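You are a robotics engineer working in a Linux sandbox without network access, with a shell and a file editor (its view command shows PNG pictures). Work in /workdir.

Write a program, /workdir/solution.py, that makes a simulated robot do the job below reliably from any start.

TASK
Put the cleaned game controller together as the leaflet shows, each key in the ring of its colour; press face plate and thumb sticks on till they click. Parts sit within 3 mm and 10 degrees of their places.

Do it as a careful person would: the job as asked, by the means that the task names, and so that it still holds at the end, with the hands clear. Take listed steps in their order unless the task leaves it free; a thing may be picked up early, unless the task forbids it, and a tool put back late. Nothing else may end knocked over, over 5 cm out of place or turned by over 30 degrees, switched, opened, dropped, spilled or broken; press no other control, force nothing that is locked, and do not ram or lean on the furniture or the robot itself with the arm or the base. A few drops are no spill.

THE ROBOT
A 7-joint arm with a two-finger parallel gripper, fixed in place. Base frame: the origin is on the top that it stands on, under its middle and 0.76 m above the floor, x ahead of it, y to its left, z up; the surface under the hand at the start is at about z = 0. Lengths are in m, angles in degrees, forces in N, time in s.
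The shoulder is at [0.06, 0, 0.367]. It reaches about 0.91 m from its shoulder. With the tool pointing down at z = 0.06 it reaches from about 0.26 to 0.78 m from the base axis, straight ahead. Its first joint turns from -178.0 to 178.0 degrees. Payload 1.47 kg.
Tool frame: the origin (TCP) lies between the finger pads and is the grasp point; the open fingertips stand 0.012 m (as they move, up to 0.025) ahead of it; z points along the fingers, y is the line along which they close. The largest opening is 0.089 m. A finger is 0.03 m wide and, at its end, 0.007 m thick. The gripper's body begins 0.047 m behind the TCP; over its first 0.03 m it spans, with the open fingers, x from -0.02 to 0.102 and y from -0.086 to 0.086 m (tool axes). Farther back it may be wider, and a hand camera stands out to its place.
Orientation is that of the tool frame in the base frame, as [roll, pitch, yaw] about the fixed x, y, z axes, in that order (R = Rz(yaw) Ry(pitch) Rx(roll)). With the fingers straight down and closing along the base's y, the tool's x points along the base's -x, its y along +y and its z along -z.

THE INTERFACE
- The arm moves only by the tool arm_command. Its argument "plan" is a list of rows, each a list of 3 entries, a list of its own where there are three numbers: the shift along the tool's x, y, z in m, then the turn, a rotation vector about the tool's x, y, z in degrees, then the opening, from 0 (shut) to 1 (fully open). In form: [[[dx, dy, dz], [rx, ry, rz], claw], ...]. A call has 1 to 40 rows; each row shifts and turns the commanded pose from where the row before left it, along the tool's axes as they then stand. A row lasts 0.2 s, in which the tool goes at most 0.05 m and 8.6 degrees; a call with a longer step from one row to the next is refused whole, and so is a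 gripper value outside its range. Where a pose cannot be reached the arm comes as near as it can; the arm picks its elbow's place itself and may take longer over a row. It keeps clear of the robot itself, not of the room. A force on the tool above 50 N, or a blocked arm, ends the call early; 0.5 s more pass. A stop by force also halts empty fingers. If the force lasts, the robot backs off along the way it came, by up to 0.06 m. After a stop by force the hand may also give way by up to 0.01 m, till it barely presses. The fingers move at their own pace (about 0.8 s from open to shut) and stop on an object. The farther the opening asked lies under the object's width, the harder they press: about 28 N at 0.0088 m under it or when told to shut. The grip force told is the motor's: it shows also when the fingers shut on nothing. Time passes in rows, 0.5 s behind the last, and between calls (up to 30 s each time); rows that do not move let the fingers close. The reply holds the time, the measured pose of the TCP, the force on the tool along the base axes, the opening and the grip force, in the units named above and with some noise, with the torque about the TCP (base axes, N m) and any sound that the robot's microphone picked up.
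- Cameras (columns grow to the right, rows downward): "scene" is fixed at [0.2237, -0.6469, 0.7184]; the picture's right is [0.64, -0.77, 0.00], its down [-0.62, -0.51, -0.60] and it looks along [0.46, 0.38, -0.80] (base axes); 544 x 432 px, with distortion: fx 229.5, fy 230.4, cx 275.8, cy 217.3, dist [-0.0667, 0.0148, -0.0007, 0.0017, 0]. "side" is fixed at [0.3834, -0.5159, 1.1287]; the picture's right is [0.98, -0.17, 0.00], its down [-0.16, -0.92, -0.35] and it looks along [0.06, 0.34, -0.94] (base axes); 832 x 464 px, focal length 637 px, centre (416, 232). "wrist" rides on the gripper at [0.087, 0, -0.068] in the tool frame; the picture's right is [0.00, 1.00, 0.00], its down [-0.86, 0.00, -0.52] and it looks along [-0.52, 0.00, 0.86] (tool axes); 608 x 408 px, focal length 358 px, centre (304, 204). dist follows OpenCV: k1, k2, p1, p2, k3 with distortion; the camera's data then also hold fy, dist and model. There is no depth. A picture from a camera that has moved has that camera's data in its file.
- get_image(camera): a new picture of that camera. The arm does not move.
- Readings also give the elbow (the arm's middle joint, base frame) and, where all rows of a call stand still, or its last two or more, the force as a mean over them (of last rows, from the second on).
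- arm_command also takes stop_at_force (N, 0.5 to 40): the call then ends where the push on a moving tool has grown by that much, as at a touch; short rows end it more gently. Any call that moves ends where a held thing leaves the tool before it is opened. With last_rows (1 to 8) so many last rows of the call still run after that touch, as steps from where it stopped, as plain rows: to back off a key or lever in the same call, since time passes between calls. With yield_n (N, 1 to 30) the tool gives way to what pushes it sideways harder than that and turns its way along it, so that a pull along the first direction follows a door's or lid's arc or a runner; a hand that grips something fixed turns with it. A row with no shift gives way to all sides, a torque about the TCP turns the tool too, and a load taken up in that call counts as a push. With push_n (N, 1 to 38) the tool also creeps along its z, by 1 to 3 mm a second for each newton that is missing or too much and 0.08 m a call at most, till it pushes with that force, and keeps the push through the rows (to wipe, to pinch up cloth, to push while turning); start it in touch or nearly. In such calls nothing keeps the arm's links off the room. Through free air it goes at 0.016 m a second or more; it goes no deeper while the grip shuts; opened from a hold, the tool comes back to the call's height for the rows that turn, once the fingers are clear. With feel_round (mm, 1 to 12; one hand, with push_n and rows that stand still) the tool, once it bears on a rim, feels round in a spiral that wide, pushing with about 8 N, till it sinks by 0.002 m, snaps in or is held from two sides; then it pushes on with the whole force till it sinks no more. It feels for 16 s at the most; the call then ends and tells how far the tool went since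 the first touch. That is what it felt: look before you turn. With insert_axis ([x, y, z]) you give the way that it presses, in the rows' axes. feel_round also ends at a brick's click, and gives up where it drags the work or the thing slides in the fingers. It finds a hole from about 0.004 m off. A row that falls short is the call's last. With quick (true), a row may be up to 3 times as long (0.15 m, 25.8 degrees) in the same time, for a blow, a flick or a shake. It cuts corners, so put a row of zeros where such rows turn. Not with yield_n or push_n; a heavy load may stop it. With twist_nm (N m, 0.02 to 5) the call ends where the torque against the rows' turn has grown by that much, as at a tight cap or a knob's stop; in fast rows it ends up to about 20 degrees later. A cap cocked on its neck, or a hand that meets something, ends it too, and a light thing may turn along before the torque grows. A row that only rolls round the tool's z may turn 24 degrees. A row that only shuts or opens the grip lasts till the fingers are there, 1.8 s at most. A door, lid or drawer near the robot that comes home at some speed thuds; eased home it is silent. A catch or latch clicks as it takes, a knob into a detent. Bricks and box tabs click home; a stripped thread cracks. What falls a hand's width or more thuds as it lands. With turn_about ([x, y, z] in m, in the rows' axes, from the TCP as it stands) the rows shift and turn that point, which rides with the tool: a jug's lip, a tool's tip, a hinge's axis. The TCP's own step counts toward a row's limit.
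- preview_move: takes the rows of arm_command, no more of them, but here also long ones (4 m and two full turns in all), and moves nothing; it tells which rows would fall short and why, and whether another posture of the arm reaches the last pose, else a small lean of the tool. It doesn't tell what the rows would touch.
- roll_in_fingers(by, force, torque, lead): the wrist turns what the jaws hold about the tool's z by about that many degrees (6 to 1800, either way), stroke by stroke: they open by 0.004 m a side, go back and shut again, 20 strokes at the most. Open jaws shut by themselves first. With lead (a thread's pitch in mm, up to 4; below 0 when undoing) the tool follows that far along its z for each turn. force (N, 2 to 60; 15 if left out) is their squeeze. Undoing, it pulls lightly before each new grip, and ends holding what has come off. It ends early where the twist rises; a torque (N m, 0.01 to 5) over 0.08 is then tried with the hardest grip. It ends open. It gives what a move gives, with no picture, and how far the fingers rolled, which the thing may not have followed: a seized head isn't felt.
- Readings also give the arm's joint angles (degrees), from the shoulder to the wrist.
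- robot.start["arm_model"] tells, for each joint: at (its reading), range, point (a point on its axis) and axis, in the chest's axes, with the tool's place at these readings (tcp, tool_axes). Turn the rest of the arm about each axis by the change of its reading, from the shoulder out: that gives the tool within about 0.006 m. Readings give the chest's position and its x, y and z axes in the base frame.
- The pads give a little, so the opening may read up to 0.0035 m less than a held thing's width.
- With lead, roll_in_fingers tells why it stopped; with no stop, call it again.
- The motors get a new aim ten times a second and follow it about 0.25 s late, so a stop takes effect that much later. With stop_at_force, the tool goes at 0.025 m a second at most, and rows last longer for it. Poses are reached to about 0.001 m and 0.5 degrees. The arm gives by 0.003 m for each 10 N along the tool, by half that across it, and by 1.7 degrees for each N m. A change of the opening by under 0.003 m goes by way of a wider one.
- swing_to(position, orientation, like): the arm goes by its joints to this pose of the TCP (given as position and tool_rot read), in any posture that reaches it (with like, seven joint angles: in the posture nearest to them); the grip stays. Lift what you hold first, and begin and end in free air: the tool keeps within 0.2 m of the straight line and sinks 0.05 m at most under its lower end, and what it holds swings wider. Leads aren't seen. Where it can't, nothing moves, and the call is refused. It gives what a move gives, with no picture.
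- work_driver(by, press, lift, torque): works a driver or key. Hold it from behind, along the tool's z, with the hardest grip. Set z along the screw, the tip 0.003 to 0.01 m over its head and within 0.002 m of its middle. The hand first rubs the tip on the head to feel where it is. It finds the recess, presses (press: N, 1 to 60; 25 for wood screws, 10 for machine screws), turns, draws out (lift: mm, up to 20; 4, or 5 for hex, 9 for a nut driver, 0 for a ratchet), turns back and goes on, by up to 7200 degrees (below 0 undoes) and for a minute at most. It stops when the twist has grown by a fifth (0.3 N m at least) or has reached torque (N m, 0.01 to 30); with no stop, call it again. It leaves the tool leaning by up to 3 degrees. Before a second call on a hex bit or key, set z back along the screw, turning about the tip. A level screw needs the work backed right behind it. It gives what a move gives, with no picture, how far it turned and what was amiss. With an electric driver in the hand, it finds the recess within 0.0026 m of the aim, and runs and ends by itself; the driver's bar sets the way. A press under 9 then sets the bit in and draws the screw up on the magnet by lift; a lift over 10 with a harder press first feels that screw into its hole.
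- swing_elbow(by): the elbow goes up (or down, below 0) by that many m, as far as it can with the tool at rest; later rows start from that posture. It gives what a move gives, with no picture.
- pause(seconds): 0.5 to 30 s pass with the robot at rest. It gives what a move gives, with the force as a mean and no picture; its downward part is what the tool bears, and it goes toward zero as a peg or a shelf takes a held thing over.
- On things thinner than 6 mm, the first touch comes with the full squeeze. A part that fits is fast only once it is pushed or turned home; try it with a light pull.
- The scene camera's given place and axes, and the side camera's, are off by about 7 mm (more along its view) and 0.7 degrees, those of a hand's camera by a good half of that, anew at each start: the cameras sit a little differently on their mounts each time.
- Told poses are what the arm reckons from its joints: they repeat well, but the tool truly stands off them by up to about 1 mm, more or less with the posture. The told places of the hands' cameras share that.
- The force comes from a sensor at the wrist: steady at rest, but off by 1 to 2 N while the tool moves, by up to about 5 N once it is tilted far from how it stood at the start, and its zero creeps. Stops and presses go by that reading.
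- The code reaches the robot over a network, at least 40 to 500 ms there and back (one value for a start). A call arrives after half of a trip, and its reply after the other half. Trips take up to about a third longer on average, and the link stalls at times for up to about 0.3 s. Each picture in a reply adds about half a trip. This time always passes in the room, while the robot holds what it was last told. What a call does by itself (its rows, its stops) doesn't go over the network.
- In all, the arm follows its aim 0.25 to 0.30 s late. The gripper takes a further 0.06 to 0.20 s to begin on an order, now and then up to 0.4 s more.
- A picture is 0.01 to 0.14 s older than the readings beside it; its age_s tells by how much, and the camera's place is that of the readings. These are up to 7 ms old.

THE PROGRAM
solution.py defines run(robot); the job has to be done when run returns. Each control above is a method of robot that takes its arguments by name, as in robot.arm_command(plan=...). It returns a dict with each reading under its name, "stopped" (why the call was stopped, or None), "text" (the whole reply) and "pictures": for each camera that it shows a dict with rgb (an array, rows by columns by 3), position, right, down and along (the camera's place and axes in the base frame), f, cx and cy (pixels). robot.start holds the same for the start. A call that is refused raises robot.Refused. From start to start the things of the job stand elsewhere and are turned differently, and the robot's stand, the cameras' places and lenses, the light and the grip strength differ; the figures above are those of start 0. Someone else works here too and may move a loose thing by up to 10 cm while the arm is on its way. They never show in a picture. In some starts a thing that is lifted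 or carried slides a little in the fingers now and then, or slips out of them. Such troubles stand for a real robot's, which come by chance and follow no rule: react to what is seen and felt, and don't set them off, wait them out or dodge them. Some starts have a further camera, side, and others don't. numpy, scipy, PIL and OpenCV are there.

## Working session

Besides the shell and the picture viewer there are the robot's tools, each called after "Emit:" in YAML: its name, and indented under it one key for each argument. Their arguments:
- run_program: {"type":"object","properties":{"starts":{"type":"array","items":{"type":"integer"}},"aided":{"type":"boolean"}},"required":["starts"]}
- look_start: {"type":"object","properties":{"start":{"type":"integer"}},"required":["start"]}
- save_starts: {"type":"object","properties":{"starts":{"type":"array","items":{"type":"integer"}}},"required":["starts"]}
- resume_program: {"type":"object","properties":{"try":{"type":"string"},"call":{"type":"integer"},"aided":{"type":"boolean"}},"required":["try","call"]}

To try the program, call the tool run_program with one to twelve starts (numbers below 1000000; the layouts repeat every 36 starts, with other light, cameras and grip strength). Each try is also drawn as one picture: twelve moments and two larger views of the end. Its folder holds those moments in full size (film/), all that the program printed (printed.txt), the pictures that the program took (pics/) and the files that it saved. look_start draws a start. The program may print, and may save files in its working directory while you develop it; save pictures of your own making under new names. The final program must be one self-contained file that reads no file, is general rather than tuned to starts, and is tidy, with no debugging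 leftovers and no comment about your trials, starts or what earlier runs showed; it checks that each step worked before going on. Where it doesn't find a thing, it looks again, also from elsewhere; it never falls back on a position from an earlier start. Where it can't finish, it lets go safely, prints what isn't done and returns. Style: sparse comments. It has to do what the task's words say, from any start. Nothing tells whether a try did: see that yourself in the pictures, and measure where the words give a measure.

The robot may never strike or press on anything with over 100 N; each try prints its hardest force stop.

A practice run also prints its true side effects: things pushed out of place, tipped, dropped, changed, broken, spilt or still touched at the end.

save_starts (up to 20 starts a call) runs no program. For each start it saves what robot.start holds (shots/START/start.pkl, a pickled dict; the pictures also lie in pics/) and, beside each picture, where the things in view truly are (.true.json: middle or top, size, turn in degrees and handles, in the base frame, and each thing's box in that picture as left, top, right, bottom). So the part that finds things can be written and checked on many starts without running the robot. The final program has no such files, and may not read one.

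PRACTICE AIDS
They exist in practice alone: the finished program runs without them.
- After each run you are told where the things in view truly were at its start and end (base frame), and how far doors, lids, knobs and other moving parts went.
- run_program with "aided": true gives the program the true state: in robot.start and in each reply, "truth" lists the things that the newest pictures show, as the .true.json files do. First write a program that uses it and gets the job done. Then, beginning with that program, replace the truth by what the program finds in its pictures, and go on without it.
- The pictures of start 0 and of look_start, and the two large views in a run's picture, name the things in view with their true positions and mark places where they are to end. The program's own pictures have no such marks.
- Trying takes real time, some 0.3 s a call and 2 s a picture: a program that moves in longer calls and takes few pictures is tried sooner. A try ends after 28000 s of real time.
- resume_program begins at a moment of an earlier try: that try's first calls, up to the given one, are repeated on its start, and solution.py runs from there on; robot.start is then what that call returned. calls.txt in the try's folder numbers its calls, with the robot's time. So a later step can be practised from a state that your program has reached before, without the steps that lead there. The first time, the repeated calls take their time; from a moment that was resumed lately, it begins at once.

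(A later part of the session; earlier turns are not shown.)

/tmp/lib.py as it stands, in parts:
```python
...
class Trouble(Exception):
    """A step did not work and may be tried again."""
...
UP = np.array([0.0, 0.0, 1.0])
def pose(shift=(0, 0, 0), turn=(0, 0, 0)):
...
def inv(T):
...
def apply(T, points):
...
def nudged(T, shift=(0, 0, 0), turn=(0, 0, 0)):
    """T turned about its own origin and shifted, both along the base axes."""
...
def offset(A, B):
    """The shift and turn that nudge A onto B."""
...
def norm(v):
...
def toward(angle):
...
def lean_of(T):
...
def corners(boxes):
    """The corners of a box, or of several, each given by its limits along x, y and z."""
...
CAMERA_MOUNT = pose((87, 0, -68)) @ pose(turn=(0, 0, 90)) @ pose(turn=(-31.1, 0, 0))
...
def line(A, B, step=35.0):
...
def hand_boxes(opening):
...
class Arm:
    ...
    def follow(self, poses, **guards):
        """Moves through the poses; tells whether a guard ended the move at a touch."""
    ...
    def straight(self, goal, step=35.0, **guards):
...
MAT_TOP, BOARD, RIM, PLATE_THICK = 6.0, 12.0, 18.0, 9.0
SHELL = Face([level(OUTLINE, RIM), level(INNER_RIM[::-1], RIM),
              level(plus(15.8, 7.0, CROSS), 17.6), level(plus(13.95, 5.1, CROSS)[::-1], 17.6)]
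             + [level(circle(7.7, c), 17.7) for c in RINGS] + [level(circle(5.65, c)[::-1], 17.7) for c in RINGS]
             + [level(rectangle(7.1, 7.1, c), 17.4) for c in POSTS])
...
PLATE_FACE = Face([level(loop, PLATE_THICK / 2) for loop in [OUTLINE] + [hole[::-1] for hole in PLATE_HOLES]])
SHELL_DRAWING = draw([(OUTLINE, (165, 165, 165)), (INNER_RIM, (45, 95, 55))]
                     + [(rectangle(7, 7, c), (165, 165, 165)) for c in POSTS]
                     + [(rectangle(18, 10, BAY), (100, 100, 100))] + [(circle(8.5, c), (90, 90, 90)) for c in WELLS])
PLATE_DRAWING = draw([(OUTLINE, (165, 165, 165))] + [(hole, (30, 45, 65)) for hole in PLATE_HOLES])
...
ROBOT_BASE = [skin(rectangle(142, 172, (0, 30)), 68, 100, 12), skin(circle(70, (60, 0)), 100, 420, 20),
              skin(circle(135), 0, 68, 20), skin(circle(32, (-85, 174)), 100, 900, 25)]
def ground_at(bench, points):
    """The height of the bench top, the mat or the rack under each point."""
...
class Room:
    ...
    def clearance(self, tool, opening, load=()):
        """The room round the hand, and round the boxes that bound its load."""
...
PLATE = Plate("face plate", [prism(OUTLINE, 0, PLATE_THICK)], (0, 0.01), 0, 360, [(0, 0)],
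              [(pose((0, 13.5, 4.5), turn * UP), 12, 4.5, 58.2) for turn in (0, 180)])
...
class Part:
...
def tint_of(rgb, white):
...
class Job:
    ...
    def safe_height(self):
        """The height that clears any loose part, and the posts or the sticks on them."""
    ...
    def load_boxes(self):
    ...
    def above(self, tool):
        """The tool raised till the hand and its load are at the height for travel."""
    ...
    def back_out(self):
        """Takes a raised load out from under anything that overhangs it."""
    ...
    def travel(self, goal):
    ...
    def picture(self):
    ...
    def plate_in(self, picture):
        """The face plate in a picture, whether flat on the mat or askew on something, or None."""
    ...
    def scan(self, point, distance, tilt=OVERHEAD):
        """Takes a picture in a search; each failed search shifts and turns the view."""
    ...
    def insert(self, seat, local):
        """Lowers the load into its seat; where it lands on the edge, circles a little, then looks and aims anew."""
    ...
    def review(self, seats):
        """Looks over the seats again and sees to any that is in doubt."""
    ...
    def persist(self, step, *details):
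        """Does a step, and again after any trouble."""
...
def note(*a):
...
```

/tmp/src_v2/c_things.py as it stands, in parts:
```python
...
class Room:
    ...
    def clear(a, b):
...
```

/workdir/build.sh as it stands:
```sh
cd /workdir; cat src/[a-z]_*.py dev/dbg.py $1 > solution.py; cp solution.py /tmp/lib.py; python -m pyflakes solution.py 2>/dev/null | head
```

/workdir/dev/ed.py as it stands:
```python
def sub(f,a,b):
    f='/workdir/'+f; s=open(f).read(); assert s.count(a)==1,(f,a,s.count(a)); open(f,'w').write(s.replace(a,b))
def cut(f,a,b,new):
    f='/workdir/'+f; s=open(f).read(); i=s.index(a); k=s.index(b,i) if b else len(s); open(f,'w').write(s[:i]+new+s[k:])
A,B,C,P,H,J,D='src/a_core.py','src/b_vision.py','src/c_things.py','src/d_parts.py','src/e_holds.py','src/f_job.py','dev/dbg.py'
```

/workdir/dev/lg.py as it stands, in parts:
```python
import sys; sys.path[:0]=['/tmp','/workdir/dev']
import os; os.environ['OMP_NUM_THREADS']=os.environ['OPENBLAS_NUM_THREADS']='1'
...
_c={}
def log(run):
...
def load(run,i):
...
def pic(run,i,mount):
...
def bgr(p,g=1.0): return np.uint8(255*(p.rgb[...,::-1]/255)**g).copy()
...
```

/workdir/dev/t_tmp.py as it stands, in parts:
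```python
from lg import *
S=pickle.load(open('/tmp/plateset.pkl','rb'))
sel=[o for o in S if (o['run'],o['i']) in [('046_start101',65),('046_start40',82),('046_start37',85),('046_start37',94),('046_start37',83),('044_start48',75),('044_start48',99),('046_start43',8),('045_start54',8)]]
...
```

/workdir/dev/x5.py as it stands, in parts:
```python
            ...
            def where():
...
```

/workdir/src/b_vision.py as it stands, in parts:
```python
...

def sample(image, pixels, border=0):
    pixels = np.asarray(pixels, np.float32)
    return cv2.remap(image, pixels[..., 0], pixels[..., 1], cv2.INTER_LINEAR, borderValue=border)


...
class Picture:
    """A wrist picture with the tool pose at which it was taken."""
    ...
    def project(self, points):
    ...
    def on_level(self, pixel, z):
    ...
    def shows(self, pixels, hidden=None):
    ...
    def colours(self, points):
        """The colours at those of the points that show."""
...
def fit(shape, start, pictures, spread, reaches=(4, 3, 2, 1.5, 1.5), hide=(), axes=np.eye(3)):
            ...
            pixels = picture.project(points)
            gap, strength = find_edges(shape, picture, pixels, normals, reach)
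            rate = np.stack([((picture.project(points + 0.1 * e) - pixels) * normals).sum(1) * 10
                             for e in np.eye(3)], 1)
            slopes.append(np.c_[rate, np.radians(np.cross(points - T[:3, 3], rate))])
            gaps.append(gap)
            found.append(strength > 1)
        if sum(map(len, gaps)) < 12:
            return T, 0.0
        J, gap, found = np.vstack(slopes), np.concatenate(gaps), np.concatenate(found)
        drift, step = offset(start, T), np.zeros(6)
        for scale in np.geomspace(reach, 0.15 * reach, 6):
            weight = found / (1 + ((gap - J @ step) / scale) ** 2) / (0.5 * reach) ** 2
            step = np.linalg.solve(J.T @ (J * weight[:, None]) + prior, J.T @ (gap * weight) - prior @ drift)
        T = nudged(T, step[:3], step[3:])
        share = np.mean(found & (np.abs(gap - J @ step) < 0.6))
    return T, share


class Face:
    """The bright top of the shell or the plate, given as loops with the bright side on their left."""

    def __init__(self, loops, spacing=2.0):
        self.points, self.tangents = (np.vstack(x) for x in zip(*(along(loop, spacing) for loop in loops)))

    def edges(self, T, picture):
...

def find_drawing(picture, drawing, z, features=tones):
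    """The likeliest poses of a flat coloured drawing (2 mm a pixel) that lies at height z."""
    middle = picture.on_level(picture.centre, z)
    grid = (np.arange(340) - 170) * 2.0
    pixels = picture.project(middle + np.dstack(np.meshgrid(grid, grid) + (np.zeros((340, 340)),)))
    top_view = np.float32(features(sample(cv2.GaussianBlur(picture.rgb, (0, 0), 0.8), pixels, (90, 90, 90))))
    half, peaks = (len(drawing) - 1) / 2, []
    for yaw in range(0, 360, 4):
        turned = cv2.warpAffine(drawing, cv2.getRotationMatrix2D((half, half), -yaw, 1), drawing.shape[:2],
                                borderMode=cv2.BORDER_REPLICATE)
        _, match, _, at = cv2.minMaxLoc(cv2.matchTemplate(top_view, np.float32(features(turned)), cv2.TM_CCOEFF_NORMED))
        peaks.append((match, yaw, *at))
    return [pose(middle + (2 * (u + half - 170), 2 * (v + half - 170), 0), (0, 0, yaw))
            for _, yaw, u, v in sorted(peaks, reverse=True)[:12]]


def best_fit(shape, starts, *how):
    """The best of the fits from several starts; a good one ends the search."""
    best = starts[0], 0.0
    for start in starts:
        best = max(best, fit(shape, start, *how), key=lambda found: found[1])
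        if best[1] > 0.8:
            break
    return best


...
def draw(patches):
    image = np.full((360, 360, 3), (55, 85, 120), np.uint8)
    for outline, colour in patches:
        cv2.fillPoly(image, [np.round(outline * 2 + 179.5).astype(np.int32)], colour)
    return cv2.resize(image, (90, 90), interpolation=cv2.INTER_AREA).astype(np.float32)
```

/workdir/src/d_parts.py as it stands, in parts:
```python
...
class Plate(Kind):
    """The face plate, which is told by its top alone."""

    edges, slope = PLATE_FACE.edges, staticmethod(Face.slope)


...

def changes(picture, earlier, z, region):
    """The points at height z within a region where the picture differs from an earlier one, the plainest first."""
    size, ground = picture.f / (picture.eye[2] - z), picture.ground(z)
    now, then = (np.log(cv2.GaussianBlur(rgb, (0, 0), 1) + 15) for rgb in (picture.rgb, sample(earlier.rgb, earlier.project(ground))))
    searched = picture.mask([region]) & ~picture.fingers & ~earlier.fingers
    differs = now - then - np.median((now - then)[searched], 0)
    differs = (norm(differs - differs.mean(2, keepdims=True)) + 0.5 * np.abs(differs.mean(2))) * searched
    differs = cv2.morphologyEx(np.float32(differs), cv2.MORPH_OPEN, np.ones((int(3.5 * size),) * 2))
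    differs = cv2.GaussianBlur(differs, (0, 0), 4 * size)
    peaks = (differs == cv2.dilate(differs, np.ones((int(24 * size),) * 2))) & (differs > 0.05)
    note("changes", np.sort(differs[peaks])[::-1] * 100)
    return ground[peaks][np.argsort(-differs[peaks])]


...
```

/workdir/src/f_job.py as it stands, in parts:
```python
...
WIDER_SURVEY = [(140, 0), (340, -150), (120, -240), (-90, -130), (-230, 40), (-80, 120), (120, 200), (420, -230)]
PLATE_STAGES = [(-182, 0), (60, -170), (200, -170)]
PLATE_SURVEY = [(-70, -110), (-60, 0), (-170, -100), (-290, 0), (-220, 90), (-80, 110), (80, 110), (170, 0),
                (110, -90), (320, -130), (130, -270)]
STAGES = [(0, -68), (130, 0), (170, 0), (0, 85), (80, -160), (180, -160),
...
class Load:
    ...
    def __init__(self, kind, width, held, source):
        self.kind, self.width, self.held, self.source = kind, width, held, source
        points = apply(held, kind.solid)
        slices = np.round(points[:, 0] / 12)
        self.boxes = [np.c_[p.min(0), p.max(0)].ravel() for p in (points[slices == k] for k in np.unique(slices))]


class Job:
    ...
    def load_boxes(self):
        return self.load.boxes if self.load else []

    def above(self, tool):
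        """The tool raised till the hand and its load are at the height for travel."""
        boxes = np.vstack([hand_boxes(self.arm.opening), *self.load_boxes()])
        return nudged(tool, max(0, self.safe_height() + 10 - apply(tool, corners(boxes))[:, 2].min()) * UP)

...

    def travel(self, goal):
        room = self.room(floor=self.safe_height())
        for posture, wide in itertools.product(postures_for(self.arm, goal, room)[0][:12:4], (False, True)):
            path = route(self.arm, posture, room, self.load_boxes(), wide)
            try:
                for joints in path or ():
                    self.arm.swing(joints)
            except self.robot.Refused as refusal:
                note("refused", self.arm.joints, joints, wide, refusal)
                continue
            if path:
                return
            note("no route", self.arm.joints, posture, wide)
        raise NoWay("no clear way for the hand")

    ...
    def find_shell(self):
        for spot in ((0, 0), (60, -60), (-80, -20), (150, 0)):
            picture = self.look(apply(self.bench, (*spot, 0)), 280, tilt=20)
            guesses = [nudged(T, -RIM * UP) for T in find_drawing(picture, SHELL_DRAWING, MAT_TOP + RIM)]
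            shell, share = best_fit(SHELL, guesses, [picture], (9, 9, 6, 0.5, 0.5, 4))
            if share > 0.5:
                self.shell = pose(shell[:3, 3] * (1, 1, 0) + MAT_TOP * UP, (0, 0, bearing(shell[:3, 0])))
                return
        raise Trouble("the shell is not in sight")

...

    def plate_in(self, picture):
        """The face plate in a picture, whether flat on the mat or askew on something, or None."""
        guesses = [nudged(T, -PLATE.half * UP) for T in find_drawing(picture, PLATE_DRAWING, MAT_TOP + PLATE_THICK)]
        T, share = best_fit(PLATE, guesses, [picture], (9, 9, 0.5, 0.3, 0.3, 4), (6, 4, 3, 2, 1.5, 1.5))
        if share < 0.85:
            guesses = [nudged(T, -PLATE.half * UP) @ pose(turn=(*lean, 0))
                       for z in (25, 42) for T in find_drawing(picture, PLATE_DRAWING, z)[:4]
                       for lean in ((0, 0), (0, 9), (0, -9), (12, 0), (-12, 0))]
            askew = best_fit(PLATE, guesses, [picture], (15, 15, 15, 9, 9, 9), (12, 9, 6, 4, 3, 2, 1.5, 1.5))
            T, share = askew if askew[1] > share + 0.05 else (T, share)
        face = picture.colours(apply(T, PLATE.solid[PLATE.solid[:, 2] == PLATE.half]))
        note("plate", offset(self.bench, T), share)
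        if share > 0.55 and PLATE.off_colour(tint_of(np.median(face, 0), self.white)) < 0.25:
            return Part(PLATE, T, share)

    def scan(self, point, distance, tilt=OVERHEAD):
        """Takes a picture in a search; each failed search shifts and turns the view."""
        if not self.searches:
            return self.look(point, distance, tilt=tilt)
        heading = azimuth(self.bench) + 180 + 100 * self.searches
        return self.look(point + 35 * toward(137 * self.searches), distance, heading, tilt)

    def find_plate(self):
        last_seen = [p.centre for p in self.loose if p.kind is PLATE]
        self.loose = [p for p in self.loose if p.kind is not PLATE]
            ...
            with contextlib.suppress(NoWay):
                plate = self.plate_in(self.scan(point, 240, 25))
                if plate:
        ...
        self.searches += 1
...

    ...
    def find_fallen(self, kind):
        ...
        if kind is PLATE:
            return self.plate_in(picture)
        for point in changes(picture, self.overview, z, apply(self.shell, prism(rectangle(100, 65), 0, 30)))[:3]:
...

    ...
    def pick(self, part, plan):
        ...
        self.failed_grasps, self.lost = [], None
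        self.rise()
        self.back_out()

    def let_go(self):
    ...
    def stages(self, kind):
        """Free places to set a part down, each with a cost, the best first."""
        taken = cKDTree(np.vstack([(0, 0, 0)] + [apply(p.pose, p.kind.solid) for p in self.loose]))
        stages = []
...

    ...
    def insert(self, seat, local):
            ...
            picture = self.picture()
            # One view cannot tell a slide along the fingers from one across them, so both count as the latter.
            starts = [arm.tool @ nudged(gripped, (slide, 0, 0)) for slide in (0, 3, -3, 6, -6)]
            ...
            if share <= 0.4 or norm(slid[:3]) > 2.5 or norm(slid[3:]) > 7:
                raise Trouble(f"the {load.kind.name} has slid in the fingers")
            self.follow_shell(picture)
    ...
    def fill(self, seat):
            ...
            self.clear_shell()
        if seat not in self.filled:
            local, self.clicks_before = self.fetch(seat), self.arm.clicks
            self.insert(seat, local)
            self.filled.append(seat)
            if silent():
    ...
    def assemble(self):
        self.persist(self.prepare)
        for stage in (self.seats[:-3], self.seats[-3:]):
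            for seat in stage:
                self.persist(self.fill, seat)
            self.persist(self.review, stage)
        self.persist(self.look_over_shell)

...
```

View /tmp/m.png

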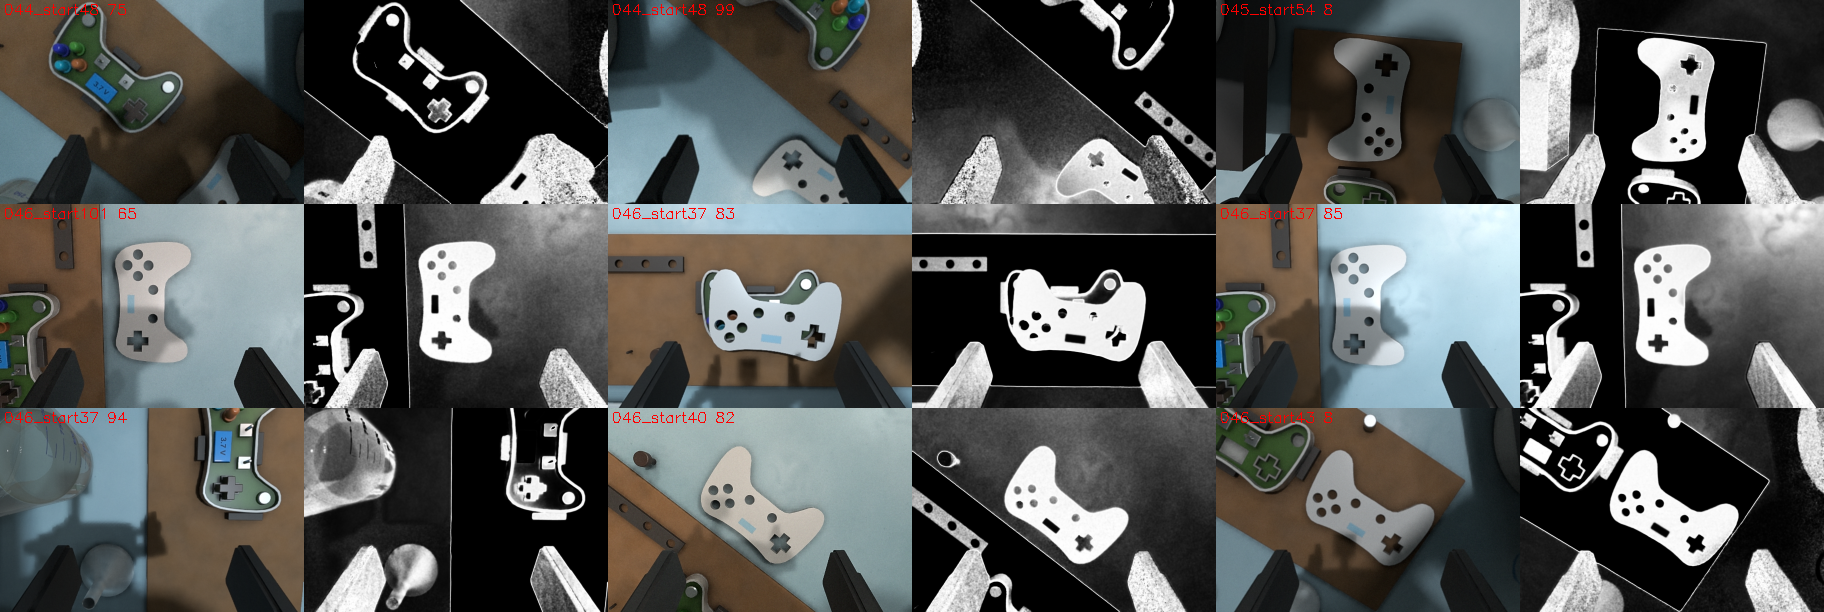

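```bash
cd /workdir; cat > /tmp/e.py <<'E'
import sys; sys.path.insert(0,'/workdir/dev')
from ed import *
sub(B,'''    top_view = np.float32(features(sample(cv2.GaussianBlur(picture.rgb, (0, 0), 0.8), pixels, (90, 90, 90))))
''','''    rgb = np.where(picture.fingers[..., None], np.float32(MAT_BLUE), cv2.GaussianBlur(picture.rgb, (0, 0), 0.8))
    top_view = np.float32(features(sample(rgb, pixels, MAT_BLUE)))
''')
sub(B,'''def sample(image''','''MAT_BLUE = 55, 85, 120


def sample(image''')
sub(B,'(55, 85, 120), np.uint8)','MAT_BLUE, np.uint8)')
sub(P,'''    edges, slope = PLATE_FACE.edges, staticmethod(Face.slope)
''','''    edges = PLATE_FACE.edges

    @staticmethod
    def slope(colours):
        return Face.slope(colours[..., 2:])
''')
sub(P,'''def changes(''','''def plate_in(picture, bench, white):
    """The face plate in a picture, whether flat on the ground or askew on something, or None."""
    def whiteness(rgb):
        return np.exp(-(norm(tint_of(rgb, white)) / 0.12) ** 2)

    def plausible(T):
        face = picture.colours(apply(T, PLATE.solid[PLATE.solid[:, 2] == PLATE.half]))
        return picture.shows(picture.project(PLATE.edges(T, picture)[0])).mean() > 0.6 and whiteness(face).mean() > 0.6

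    def outlines(z):
        found = find_drawing(picture, PLATE_DRAWING * white / 165, z, whiteness)
        return list(filter(plausible, (nudged(T, -PLATE.half * UP) for T in found)))

    def grounded(T):
        z = ground_at(bench, apply(T, PLATE.points)).max() + PLATE.half
        return nudged(T, picture.on_level(picture.project(T[:3, 3]), z) - T[:3, 3])

    flat = [grounded(T) for T in outlines(MAT_TOP / 2 + PLATE_THICK)]
    T, share = best_fit(PLATE, flat, [picture], (9, 9, 0.5, 0.3, 0.3, 4), (6, 4, 3, 2, 1.5, 1.5))
    if share < 0.85:
        tilted = [T @ pose(turn=(*lean, 0)) for z in (20, 42) for T in outlines(z)[:4]
                  for lean in ((0, 0), (0, 9), (0, -9), (12, 0), (-12, 0))]
        askew = best_fit(PLATE, tilted, [picture], (15, 15, 15, 9, 9, 9), (12, 9, 6, 4, 3, 2, 1.5, 1.5))
        T, share = askew if askew[1] > share + 0.05 else (T, share)
    note("plate", *([apply(inv(bench), T[:3, 3]), lean_of(T), share, plausible(T)] if share else []))
    return Part(PLATE, T, share) if share > 0.55 and plausible(T) else None


def changes(''')
sub(B,'''    best = starts[0], 0.0
''','''    best = np.eye(4), 0.0
''')
cut(J,'    def plate_in(self','    def scan(self','')
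sub(J,'self.plate_in(self.scan(point, 240, 25))','plate_in(self.scan(point, 240, 25), self.bench, self.white)')
sub(J,'return self.plate_in(picture)','return plate_in(picture, self.bench, self.white)')
E
python /tmp/e.py; sh build.sh; cd dev; cat > t_plate.py <<'E'
from lg import *
S=pickle.load(open('/tmp/plateset.pkl','rb')); last=[]; lib.note=lambda *a: last.append(a)
k,n=int(sys.argv[1]),int(sys.argv[2]); t=time.time()
for o in S[k::n]:
    p=Picture(dict(o['data'],rgb=cv2.imdecode(o['png'],1)),o['tool'],o['opening'],o['mount'])
    r=plate_in(p,o['bench'],o['white']); T=o['truth']
    vis=None if T is None else p.shows(p.project(PLATE.edges(T,p)[0])).mean()
    if T is not None:
        err=r and offset(T,r.pose)
        if r and (norm(err[:3])>2.5 or norm(err[3:])>2): print('WRONG',o['run'],o['i'],err,round(r.share,2),round(vis,2))
        elif not r and vis>0.65: print('MISS',o['run'],o['i'],round(vis,2),last[-1])
        elif r: print('ok',round(r.share,2))
        elif len(last[-1])>3 and last[-1][3]>0.4 and last[-1][4]: print('near',o['run'],o['i'],round(vis,2),last[-1])
    elif r: print('after',o['run'],o['i'],apply(inv(o['bench']),r.centre),round(lean_of(r.pose),1),round(r.share,2))
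    elif len(last[-1])>3 and last[-1][3]>0.4 and last[-1][4]: print('near',o['run'],o['i'],last[-1])
print('time',(time.time()-t)/len(S[k::n]))
E
(python t_plate.py 0 2 > /tmp/a.txt & python t_plate.py 1 2 > /tmp/b.txt; wait); cat /tmp/a.txt /tmp/b.txt | grep -c ^ok;  cat /tmp/a.txt /tmp/b.txt | grep ^ok | sort | head -8 | tr '\n' ' '; cat /tmp/a.txt /tmp/b.txt | grep -v ^ok | sort | cut -c1-170
```

```text
26
ok 0.71 ok 0.72 ok 0.73 ok 0.75 ok 0.76 ok 0.78 ok 0.78 ok 0.8 MISS 029_start10 67 1.0 ('plate',)
MISS 029_start10 7 1.0 ('plate',)
MISS 030_start12 60 1.0 ('plate',)
MISS 030_start12 62 1.0 ('plate',)
MISS 030_start12 64 1.0 ('plate',)
MISS 030_start12 66 1.0 ('plate',)
MISS 030_start12 68 1.0 ('plate',)
MISS 030_start12 7 1.0 ('plate',)
MISS 030_start12 70 1.0 ('plate',)
MISS 030_start12 72 1.0 ('plate',)
MISS 030_start12 74 1.0 ('plate',)
MISS 030_start12 8 1.0 ('plate',)
MISS 030_start19 7 1.0 ('plate',)
MISS 030_start19 8 1.0 ('plate',)
MISS 030_start22 64 1.0 ('plate',)
MISS 030_start22 7 1.0 ('plate',)
MISS 030_start23 7 0.92 ('plate',)
MISS 030_start23 8 1.0 ('plate',)
MISS 030_start23 84 0.94 ('plate',)
MISS 030_start26 7 1.0 ('plate',)
MISS 030_start29 7 1.0 ('plate',)
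MISS 030_start29 8 1.0 ('plate',)
MISS 030_start29 81 1.0 ('plate',)
MISS 044_start46 68 1.0 ('plate',)
MISS 044_start46 8 1.0 ('plate',)
MISS 044_start46 9 1.0 ('plate',)
MISS 044_start48 10 0.92 ('plate',)
MISS 044_start48 13 0.78 ('plate',)
MISS 044_start48 14 1.0 ('plate',)
MISS 044_start48 74 1.0 ('plate',)
MISS 044_start48 8 1.0 ('plate',)
MISS 044_start55 8 1.0 ('plate',)
MISS 044_start55 85 1.0 ('plate',)
MISS 044_start55 9 0.98 ('plate',)
MISS 044_start64 30 0.8 ('plate',)
MISS 044_start64 59 0.72 ('plate',)
MISS 044_start64 65 0.72 ('plate',)
MISS 044_start64 67 1.0 ('plate',)
MISS 044_start64 8 1.0 ('plate',)
MISS 045_start54 8 1.0 ('plate',)
MISS 045_start54 9 1.0 ('plate',)
MISS 045_start57 66 1.0 ('plate',)
MISS 045_start57 8 1.0 ('plate',)
MISS 045_start57 9 0.99 ('plate',)
MISS 045_start65 43 0.66 ('plate',)
MISS 045_start65 8 1.0 ('plate',)
MISS 045_start65 9 1.0 ('plate',)
MISS 045_start70 8 1.0 ('plate',)
MISS 045_start70 87 1.0 ('plate',)
MISS 045_start70 9 1.0 ('plate',)
MISS 045_start71 19 0.84 ('plate',)
MISS 045_start71 73 1.0 ('plate',)
MISS 045_start71 8 1.0 ('plate',)
MISS 045_start71 9 1.0 ('plate',)
MISS 045_start84 15 0.9 ('plate',)
MISS 045_start84 16 0.72 ('plate',)
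MISS 045_start84 8 1.0 ('plate',)
MISS 046_start101 62 1.0 ('plate',)
MISS 046_start101 8 1.0 ('plate',)
MISS 046_start101 9 1.0 ('plate',)
MISS 046_start37 8 1.0 ('plate',)
MISS 046_start37 81 1.0 ('plate',)
MISS 046_start39 21 0.68 ('plate',)
MISS 046_start39 66 1.0 ('plate',)
MISS 046_start39 8 1.0 ('plate',)
MISS 046_start39 89 1.0 ('plate',)
MISS 046_start40 18 0.72 ('plate',)
MISS 046_start40 77 1.0 ('plate',)
MISS 046_start40 8 1.0 ('plate',)
MISS 046_start40 9 1.0 ('plate',)
MISS 046_start41 18 0.72 ('plate',)
MISS 046_start41 62 1.0 ('plate',)
MISS 046_start41 8 1.0 ('plate',)
MISS 046_start41 9 1.0 ('plate',)
MISS 046_start42 59 0.92 ('plate',)
MISS 046_start42 8 1.0 ('plate',)
MISS 046_start42 82 0.91 ('plate',)
MISS 046_start42 83 0.79 ('plate',)
MISS 046_start42 84 1.0 ('plate',)
MISS 046_start42 9 1.0 ('plate',)
MISS 046_start43 66 0.73 ('plate',)
MISS 046_start43 74 1.0 ('plate',)
MISS 046_start43 8 1.0 ('plate',)
MISS 046_start90 65 1.0 ('plate',)
MISS 046_start90 8 1.0 ('plate',)
WRONG 045_start84 13 [ 0.3 -2.4  1.1 -0.4 -0.2  0.2] 0.94 1.0
WRONG 046_start43 54 [ 1.5 -1.3  1.7 -0.5 -0.2  0. ] 0.8 0.72
time 0.5440753076536855
time 0.5583165061884913
```

```bash
cd /workdir; cat > /tmp/e.py <<'E'
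import sys; sys.path.insert(0,'/workdir/dev')
from ed import *
sub(P,'''/ 0.12) ** 2)

    def plausible''','''/ 0.12) ** 2).clip(0.1)

    def plausible''')
E
python /tmp/e.py; sh build.sh; cd dev; (python t_plate.py 0 2 > /tmp/a.txt & python t_plate.py 1 2 > /tmp/b.txt; wait); cat /tmp/a.txt /tmp/b.txt | grep -c ^ok;  cat /tmp/a.txt /tmp/b.txt | grep ^ok | sort | head -8 | tr '\n' ' '; cat /tmp/a.txt /tmp/b.txt | grep -v ^ok | sort | cut -c1-170
```

```text
132
ok 0.62 ok 0.68 ok 0.69 ok 0.69 ok 0.69 ok 0.69 ok 0.69 ok 0.71 WRONG 046_start43 18 [ 1.4 -1.2  2.  -0.8 -0.1  0. ] 0.84 0.69
after 046_start101 100 [  64.3 -170.4   -0.8] 0.1 0.99
after 046_start101 107 [  63.8 -170.1   -1. ] 0.1 0.98
after 046_start101 117 [  63.7 -171.4   -1.1] 0.2 0.99
after 046_start101 120 [  64.  -170.5   -1. ] 0.1 0.97
after 046_start101 127 [  64.2 -170.3   -1.2] 0.0 0.97
after 046_start101 65 [  63.  -170.2   -1. ] 0.0 0.97
after 046_start101 67 [  63.4 -169.9   -0.9] 0.2 1.0
after 046_start101 68 [  63.7 -170.5   -0.7] 0.1 1.0
after 046_start101 69 [  63.  -170.    -1.1] 0.2 1.0
after 046_start101 76 [  63.5 -170.    -1. ] 0.2 0.99
after 046_start101 77 [  64.  -170.5   -0.8] 0.1 0.99
after 046_start101 78 [  63.2 -170.2   -0.9] 0.2 1.0
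after 046_start101 88 [  63.6 -170.1   -0.9] 0.2 1.0
after 046_start101 89 [  63.9 -170.4   -0.8] 0.1 0.99
after 046_start101 90 [  63.6 -170.1   -0.9] 0.2 1.0
after 046_start37 83 [-16.4  12.3  37.9] 1.6 0.87
after 046_start37 85 [  59.5 -170.2   -0.8] 0.1 0.95
after 046_start37 87 [  59.9 -170.    -0.7] 0.1 0.99
after 046_start37 89 [  59.3 -169.8   -0.7] 0.1 0.99
after 046_start40 82 [  60.5 -170.7   -0.8] 0.2 0.99
time 0.6356392338358122
time 0.6968535902864308
```

```bash
cd /workdir; cat > /tmp/e.py <<'E'
import sys; sys.path.insert(0,'/workdir/dev')
from ed import *
sub(P,'''        return T


class Battery(Kind):''','''        return T

    def in_hand(self, held, picture):
        """The pose in the tool's frame as the picture shows it, and whether it is sure enough to go on with."""
        # One view cannot tell a slide along the fingers from one across them, so both count as the latter.
        starts = [picture.tool @ nudged(held, (slide, 0, 0)) for slide in (0, 3, -3, 6, -6)]
        seen, share = best_fit(self, starts, [picture], (0.7, 0.1, 0.3, 0.1, 2, 0.1), (6, 4, 3, 2, 1.5, 1.5), (),
                               picture.tool[:3, :3])
        slid = offset(held, inv(picture.tool) @ seen)
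        note("in hand", slid[[0, 2, 4]], share)
        if share < 0.4:
            return held, False
        return inv(picture.tool) @ seen, norm(slid[:3]) < 2.5 and norm(slid[3:]) < 7


class Battery(Kind):''')
sub(P,'''        return Face.slope(colours[..., 2:])
''','''        return Face.slope(colours[..., 2:])

    def in_hand(self, held, picture):
        slides = sorted(itertools.product((0, 4, -4, 8, -8), (0, 4, -4), (0, 6, -6, 12, -12)), key=norm)
        starts = [picture.tool @ nudged(held, (x, 0, z), (0, pitch, 0)) for x, z, pitch in slides]
        seen, share = best_fit(self, starts, [picture], (3, 0.2, 3, 0.15, 5, 0.3), (12, 9, 6, 4, 3, 2, 1.5, 1.5), (),
                               picture.tool[:3, :3])
        note("in hand", offset(held, inv(picture.tool) @ seen), share)
        return (inv(picture.tool) @ seen, True) if share > 0.6 else (held, False)
''')
cut(J,'''            # One view cannot tell''','''                raise Trouble(f"the {load.kind.name} has slid''','''            load.held, sure = load.kind.in_hand(gripped, picture)
            if not sure:
''')
sub(J,'''        points = apply(held, kind.solid)
        slices = np.round(points[:, 0] / 12)
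        self.boxes = [''','''
    def boxes(self):
        points = apply(self.held, self.kind.solid)
        slices = np.round(points[:, 0] / 12)
        return [''')
sub(J,'return self.load.boxes if self.load else []','return self.load.boxes() if self.load else []')
cut(J,'    def above(self, tool):','    def travel(self, goal):','''    def above(self, tool, margin=None):
        """The tool raised till the hand and its load are at the height for travel, where the load has room to sag."""
        margin = margin or 10 + (0.13 * self.load.kind.radius if self.load else 0)
        boxes = np.vstack([hand_boxes(self.arm.opening), *self.load_boxes()])
        return nudged(tool, max(0, self.safe_height() + margin - apply(tool, corners(boxes))[:, 2].min()) * UP)

    def rise(self, margin=None):
        tool, high = self.arm.tool, self.above(self.arm.tool, margin)
        if high[2, 3] > tool[2, 3]:
            low = nudged(tool, min(14, high[2, 3] - tool[2, 3]) * UP)
            self.arm.follow(line(tool, low, 4) + line(low, high, 12))

    def lift(self):
        """Raises the load, by way of a step aside if something overhangs it."""
        room, high, boxes = self.room(floor=self.safe_height()), self.above(self.arm.tool), self.load.boxes()

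        def gap(shift):
            return min(7, room.clearance(nudged(high, shift), self.arm.opening, boxes))

        if gap(0) < 2:
            shifts = [way * toward(angle) for way in (0, 15, 30, 45, 60) for angle in range(0, 360, 45)]
            self.rise(margin=4)
            self.arm.straight(nudged(self.arm.tool, max(shifts, key=gap)), 5, stop_at_force=4)
        self.rise()

''')
sub(J,'''        self.rise()
        self.back_out()
''','''        self.lift()
''')
sub(J,'''np.vstack([(0, 0, 0)] + [apply(p.pose, p.kind.solid) for p in self.loose])''','''np.vstack([ROBOT_BASE[0] * (1, 1, 0)] + [apply(p.pose, p.kind.solid) for p in self.loose])''')
sub(J,'PLATE_STAGES = [(-182, 0), (60, -170), (200, -170)]','PLATE_STAGES = [(-182, 0), (60, -170), (200, -170), (180, 7)]')
sub(J,'''(80, 110), (170, 0),
                (110, -90)''','''(80, 110),
                (110, -90)''')
sub(J,'''        if seat not in self.filled:
            local,''','''        if seat not in self.filled:
            if seat.kind is PLATE:
                self.review(self.seats[:-3])
            local,''')
sub(J,'''        for stage in (self.seats[:-3], self.seats[-3:]):
            for seat in stage:
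                self.persist(self.fill, seat)
            self.persist(self.review, stage)
''','''        for seat in self.seats:
            self.persist(self.fill, seat)
        self.persist(self.review, self.seats[-3:])
''')
E
python /tmp/e.py; sh build.sh; grep -n -B8 -A3 "no clear way" runs/046_start39/notes.txt runs/046_start42/notes.txt | cut -c1-220; cd dev; cat > t_tmp.py <<'E'
from lg import *
import lg
lib.note=lambda *a: None
for run in sorted(glob.glob('/workdir/runs/04[4-6]*/log.pkl')):
    run=run.split('/')[-2]; out=[]
    for i in range(7):
        e=log(run)[i]; p=pic(run,i,CAMERA_MOUNT)
        g=[nudged(T,-RIM*UP) for T in find_drawing(p,SHELL_DRAWING,MAT_TOP+RIM)]
        out.append(round(best_fit(SHELL,g,[p],(20,20,20,5,5,5),(8,6,4,3,2,1.5,1.5))[1],2))
    for i,e in enumerate(log(run)):
        ld=e['state']['load']
        if ld and ld[0]==8:
            p=pic(run,i,e['state']['mount']); h,ok=PLATE.in_hand(ld[2],p); out+=[offset(ld[2],h),ok]
    print(run,*out); lg._c.clear()
E
python t_tmp.py
```

```text
runs/046_start39/notes.txt-81- 539 p69 found yellow key [ 204.8 -123.9  -0.2] 90.00 0.74
runs/046_start39/notes.txt-82- 539 p69 restage yellow key 90.00 0.00 [-11.0  0.0 25.4] 1.95 [ 80.0 -94.0 10.2] 55.39 55.39
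runs/046_start39/notes.txt-83- 547 p69 no route [-34.2 27.6  1.3 121.6  6.2 33.7 51.8] [ 55.6 71.9 -57.7 141.7  3.7 -6.9 96.0] False
runs/046_start39/notes.txt-84- 547 p69 no route [-34.2 27.6  1.3 121.6  6.2 33.7 51.8] [ 55.6 71.9 -57.7 141.7  3.7 -6.9 96.0] True
runs/046_start39/notes.txt-85- 547 p69 no route [-34.2 27.6  1.3 121.6  6.2 33.7 51.8] [ 55.7 72.3 -55.0 141.2 18.0 -6.7 84.0] False
runs/046_start39/notes.txt-86- 547 p69 no route [-34.2 27.6  1.3 121.6  6.2 33.7 51.8] [ 55.7 72.3 -55.0 141.2 18.0 -6.7 84.0] True
runs/046_start39/notes.txt-87- 547 p69 no route [-34.2 27.6  1.3 121.6  6.2 33.7 51.8] [ 55.8 72.9 -52.7 139.9 32.1 -6.3 72.0] False
runs/046_start39/notes.txt-88- 547 p69 no route [-34.2 27.6  1.3 121.6  6.2 33.7 51.8] [ 55.8 72.9 -52.7 139.9 32.1 -6.3 72.0] True
runs/046_start39/notes.txt:89: 547 p69 TROUBLE no clear way for the hand
runs/046_start39/notes.txt-90- 571 p71 found yellow key [ 204.6 -124.0  -0.4] 89.99 0.87
runs/046_start39/notes.txt-91- 571 p71 restage yellow key 89.99 90.00 [-12.0  0.0 22.2] 3.38 [ 0.0 85.0 5.4] 24.23 55.56
runs/046_start39/notes.txt-92- 589 p72 hover [-0.3 -0.4 -0.0] 0.94 0.87
--
runs/046_start42/notes.txt-86- 454 p67 shell [-0.2 -1.5 0.1 0.3] 0.85
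runs/046_start42/notes.txt-87- 454 p67 restage green key 176.19 90.00 [-8.6 0.0 30.0] 1.54 [ 80.0 -94.0  5.4] 74.91 153.41
runs/046_start42/notes.txt-88- 477 p68 hover [ 0.5 -0.9 0.0] 0.53 0.64
runs/046_start42/notes.txt-89- 483 p68 gripped 10.80 [-0.9 -0.4 -1.1]
runs/046_start42/notes.txt-90- 507 p70 found green key [ 80.1 -94.3  5.1] 90.00 0.71
runs/046_start42/notes.txt-91- 507 p70 restage green key 90.00 0.00 [-9.5 0.0 27.4] 1.95 [ 30.0 -94.0 10.2] 81.45 81.45
runs/046_start42/notes.txt-92- 514 p70 no route [ -19.6  9.7  -0.4 154.6 -10.6  11.6 -144.4] [ 81.8 87.0 -52.1 167.2 -2.5 -45.6 111.5] False
runs/046_start42/notes.txt-93- 514 p70 no route [ -19.6  9.7  -0.4 154.6 -10.6  11.6 -144.4] [ 81.8 87.0 -52.1 167.2 -2.5 -45.6 111.5] True
runs/046_start42/notes.txt:94: 514 p70 TROUBLE no clear way for the hand
runs/046_start42/notes.txt-95- 527 p72 found green key [ 80.5 -94.3  4.8] 90.00 0.70
runs/046_start42/notes.txt-96- 527 p72 restage green key 90.00 90.00 [ 0.9 0.0 23.2] 4.05 [ 0.0 85.0 5.4] 21.77 52.77
runs/046_start42/notes.txt-97- 541 p73 hover [-0.3 0.4 -0.0] 0.63 0.66
044_start46 0.99 1.0 0.94 0.9 0.96 0.88 0.94 [-0.1 -0.2  0.5  0.1 -0.2 -0.1] True
044_start48 0.85 0.89 0.75 0.77 0.86 0.71 0.78 [0. 0. 0. 0. 0. 0.] False
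044_start55 0.96 0.96 0.91 0.96 0.93 0.97 1.0 [-0.3 -0.2  0.2  0.   0.4  0. ] True
044_start64 0.97 0.97 0.94 0.92 0.12 0.91 0.94 [-0.3 -0.3  0.6 -0.1 -0.3 -0.2] True
045_start54 0.98 0.98 0.95 0.93 0.97 0.89 0.95
045_start57 0.96 0.96 0.94 0.97 0.94 0.96 1.0 [-0.1 -0.2  0.3 -0.   0.  -0. ] True
045_start65 0.99 0.99 0.93 0.9 0.96 0.93 0.94
045_start70 0.95 0.94 0.9 0.96 0.93 0.95 1.0 [-0.  -0.1  0.3 -0.   0.2  0.1] True
045_start71 0.98 1.0 0.94 0.93 0.96 0.95 0.93 [-0.3  0.4  0.5 -0.1 -0.1  0. ] True
045_start84 0.96 0.96 0.87 0.88 0.95 0.88 0.91 [-0.  -0.2  1.2 -0.3 -0.4 -0.2] True
046_start101 0.93 0.93 0.94 0.41 0.92 0.41 1.0 [4.  0.1 3.  0.2 3.9 0.6] True
046_start37 1.0 0.99 0.89 0.85 0.93 0.81 0.9
046_start39 0.96 0.97 0.91 0.1 0.95 0.95 1.0 [-0.  -0.1  0.3 -0.1  0.4  0.1] True
046_start40 0.99 0.99 0.96 0.94 0.96 0.93 0.94 [-0.1 -0.1  4.6 -0.1  0.1  0. ] True
046_start41 0.98 0.99 0.87 0.88 0.94 0.87 0.89 [-0.2 -0.2  0.7  0.1 -0.  -0.2] True
046_start42 0.99 1.0 0.95 0.93 0.97 0.93 0.97 [ 1.3 -0.3  0.2 -0.   0.1  0.3] True
046_start43 0.76 0.79 0.8 0.91 0.82 0.82 0.92 [-1.1 -0.1  0.4 -0.1  0.1 -0.1] True
046_start90 0.99 0.99 0.93 0.9 0.96 0.86 0.93 [-1.3 -0.1  2.6 -0.2 -2.  -0.1] True
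```

```bash
cd /workdir/dev; cat > t_tmp.py <<'E'
from lg import *
import lg,importlib.util
sp=importlib.util.spec_from_file_location('old','/workdir/runs/046_start37/solution.py'); old=importlib.util.module_from_spec(sp); sp.loader.exec_module(old)
ims=[]
for run,i in (('044_start64',4),('046_start101',3),('046_start101',5),('046_start39',3)):
    p=pic(run,i,CAMERA_MOUNT); j,_=load(run,9); out=[]
    for fd in (old.find_drawing,find_drawing):
        g=[nudged(T,-RIM*UP) for T in fd(p,SHELL_DRAWING,MAT_TOP+RIM)]
        out.append(round(best_fit(SHELL,g,[p],(20,20,20,5,5,5),(8,6,4,3,2,1.5,1.5))[1],2)); out.append([offset(j.shell,T)[[0,1,5]] for T in g[:3]])
    print(run,i,*out); ims.append(bgr(p,.7))
cv2.imwrite('/tmp/m.png',np.vstack([np.hstack(ims[:2]),np.hstack(ims[2:])]))
E
python t_tmp.py
```

```text
044_start64 4 0.97 [array([6.8, 3.7, 1.1]), array([ 6.8,  1.7, -2.9]), array([4.8, 5.7, 5.1])] 0.12 [array([-87.2, -84.3,   1.1]), array([-87.2, -84.3,  -2.9]), array([-91.2, -86.3,  -6.9])]
046_start101 3 0.97 [array([3.4, 0.4, 0.8]), array([ 5.4, -3.6, -3.2]), array([1.4, 0.4, 4.8])] 0.41 [array([3.4, 0.4, 0.8]), array([ 7.4, -3.6, -3.2]), array([3.4, 2.4, 4.8])]
046_start101 5 0.41 [array([-4.8, -0.4,  0.8]), array([-2.8, -0.4, -3.2]), array([-4.8, -0.4,  4.8])] 0.41 [array([-4.8, -0.4,  0.8]), array([-2.8, -2.4, -3.2]), array([-4.8, -0.4,  4.8])]
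046_start39 3 0.95 [array([-2.8, -2.4,  1. ]), array([-0.8, -6.4, -3. ]), array([-2.8, -0.4,  5. ])] 0.1 [array([-100.8,  -90.4,    1. ]), array([-100.8,  -90.4,   -3. ]), array([-100.8,  -88.4,    5. ])]
```

View /tmp/m.png

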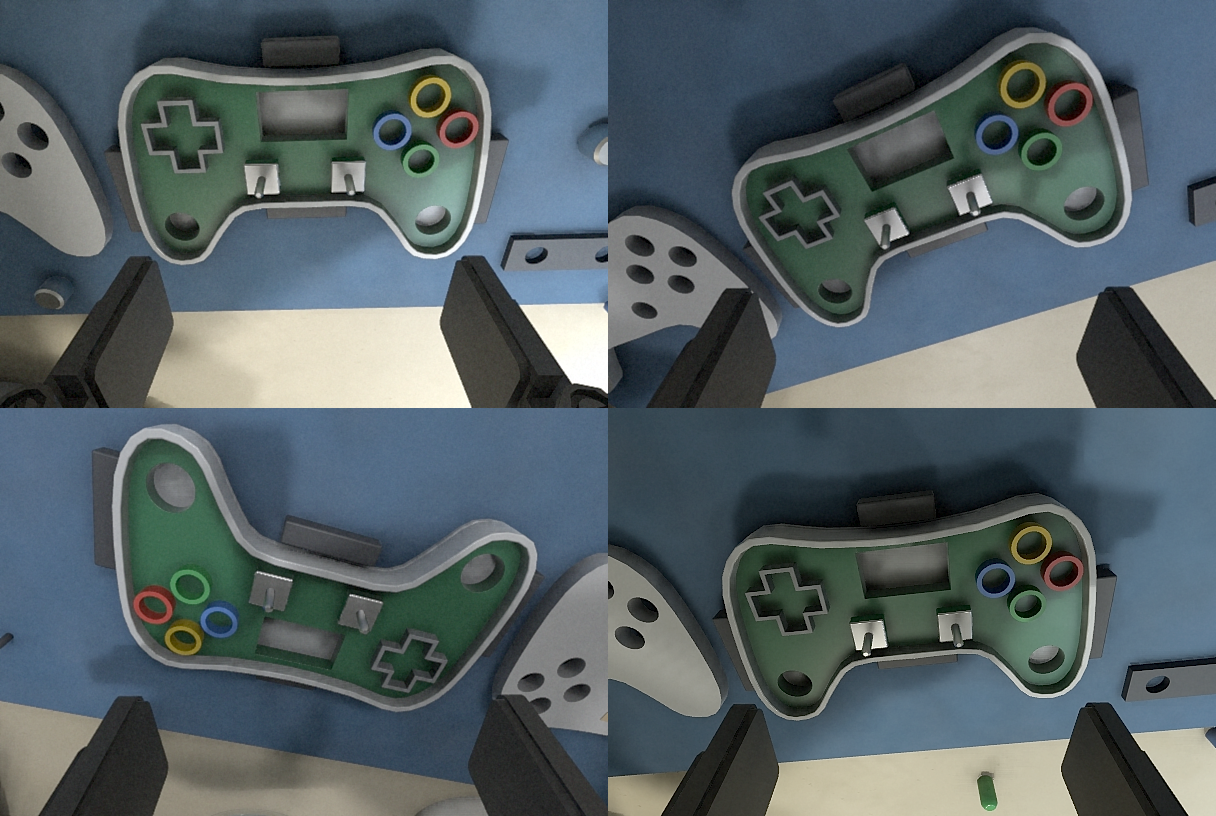

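```bash
cd /workdir; cat > /tmp/e.py <<'E'
import sys; sys.path.insert(0,'/workdir/dev')
from ed import *
sub(B,'def find_drawing(picture, drawing, z, features=tones):','def find_drawing(picture, drawing, z, features=tones, blank=(90, 90, 90)):')
sub(B,'np.float32(MAT_BLUE), cv2','np.float32(blank), cv2')
sub(B,'sample(rgb, pixels, MAT_BLUE)','sample(rgb, pixels, blank)')
sub(P,'z, whiteness)','z, whiteness, MAT_BLUE)')
sub(J,'''            guesses = [nudged(T, -RIM * UP) for T in find_drawing(picture, SHELL_DRAWING, MAT_TOP + RIM)]
            seen, share''','''            guesses = [nudged(T, (rise - RIM) * UP) for T in find_drawing(picture, SHELL_DRAWING, MAT_TOP + RIM)
                       for rise in (0, 4, -4)]
            seen, share''')
E
python /tmp/e.py; sh build.sh; cd dev; cat > t_tmp.py <<'E'
from lg import *
import lg
lib.note=lambda *a: None
for run in sorted(glob.glob('/workdir/runs/04[4-6]*/log.pkl')+glob.glob('/workdir/runs/030*/log.pkl')):
    run=run.split('/')[-2]; out=[]
    for i in range(7):
        e=log(run)[i]; p=pic(run,i,CAMERA_MOUNT)
        g=[nudged(T,(r-RIM)*UP) for T in find_drawing(p,SHELL_DRAWING,MAT_TOP+RIM) for r in (0,4,-4)]
        out.append(round(best_fit(SHELL,g,[p],(20,20,20,5,5,5),(8,6,4,3,2,1.5,1.5))[1],2))
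    print(run,*out); lg._c.clear()
E
python t_tmp.py
```

```text
030_start12 0.99 1.0 0.96 0.93 0.97 0.93 0.95
030_start19 0.97 0.96 0.92 0.97 0.94 0.97 1.0
030_start22 0.71 0.74 0.73 0.9 0.8 0.8 0.96
030_start23 0.89 0.86 0.91 0.93 0.85 0.89 0.97
030_start26 1.0 1.0 0.96 0.93 0.97 0.88 0.95
030_start29 1.0 0.99 0.96 0.93 0.97 0.96 0.96
044_start46 0.99 1.0 0.94 0.9 0.96 0.88 0.94
044_start48 0.85 0.89 0.76 0.77 0.86 0.71 0.77
044_start55 0.96 0.96 0.91 0.96 0.93 0.97 1.0
044_start64 0.97 0.97 0.94 0.92 0.13 0.91 0.94
045_start54 0.98 0.98 0.95 0.93 0.97 0.89 0.95
045_start57 0.96 0.96 0.93 0.1 0.94 0.96 1.0
045_start65 0.99 0.99 0.93 0.9 0.96 0.93 0.94
045_start70 0.95 0.94 0.9 0.96 0.93 0.95 1.0
045_start71 0.98 1.0 0.94 0.93 0.96 0.95 0.93
045_start84 0.96 0.96 0.87 0.88 0.95 0.88 0.91
046_start101 0.93 0.93 0.94 0.97 0.92 0.94 1.0
046_start37 1.0 0.99 0.89 0.86 0.93 0.81 0.9
046_start39 0.96 0.97 0.91 0.95 0.95 0.95 1.0
046_start40 0.99 0.99 0.96 0.94 0.96 0.93 0.94
046_start41 0.98 0.99 0.87 0.88 0.94 0.87 0.89
046_start42 0.99 1.0 0.95 0.93 0.97 0.93 0.97
046_start43 0.76 0.79 0.8 0.91 0.82 0.82 0.92
046_start90 0.99 0.99 0.93 0.9 0.96 0.86 0.93
```

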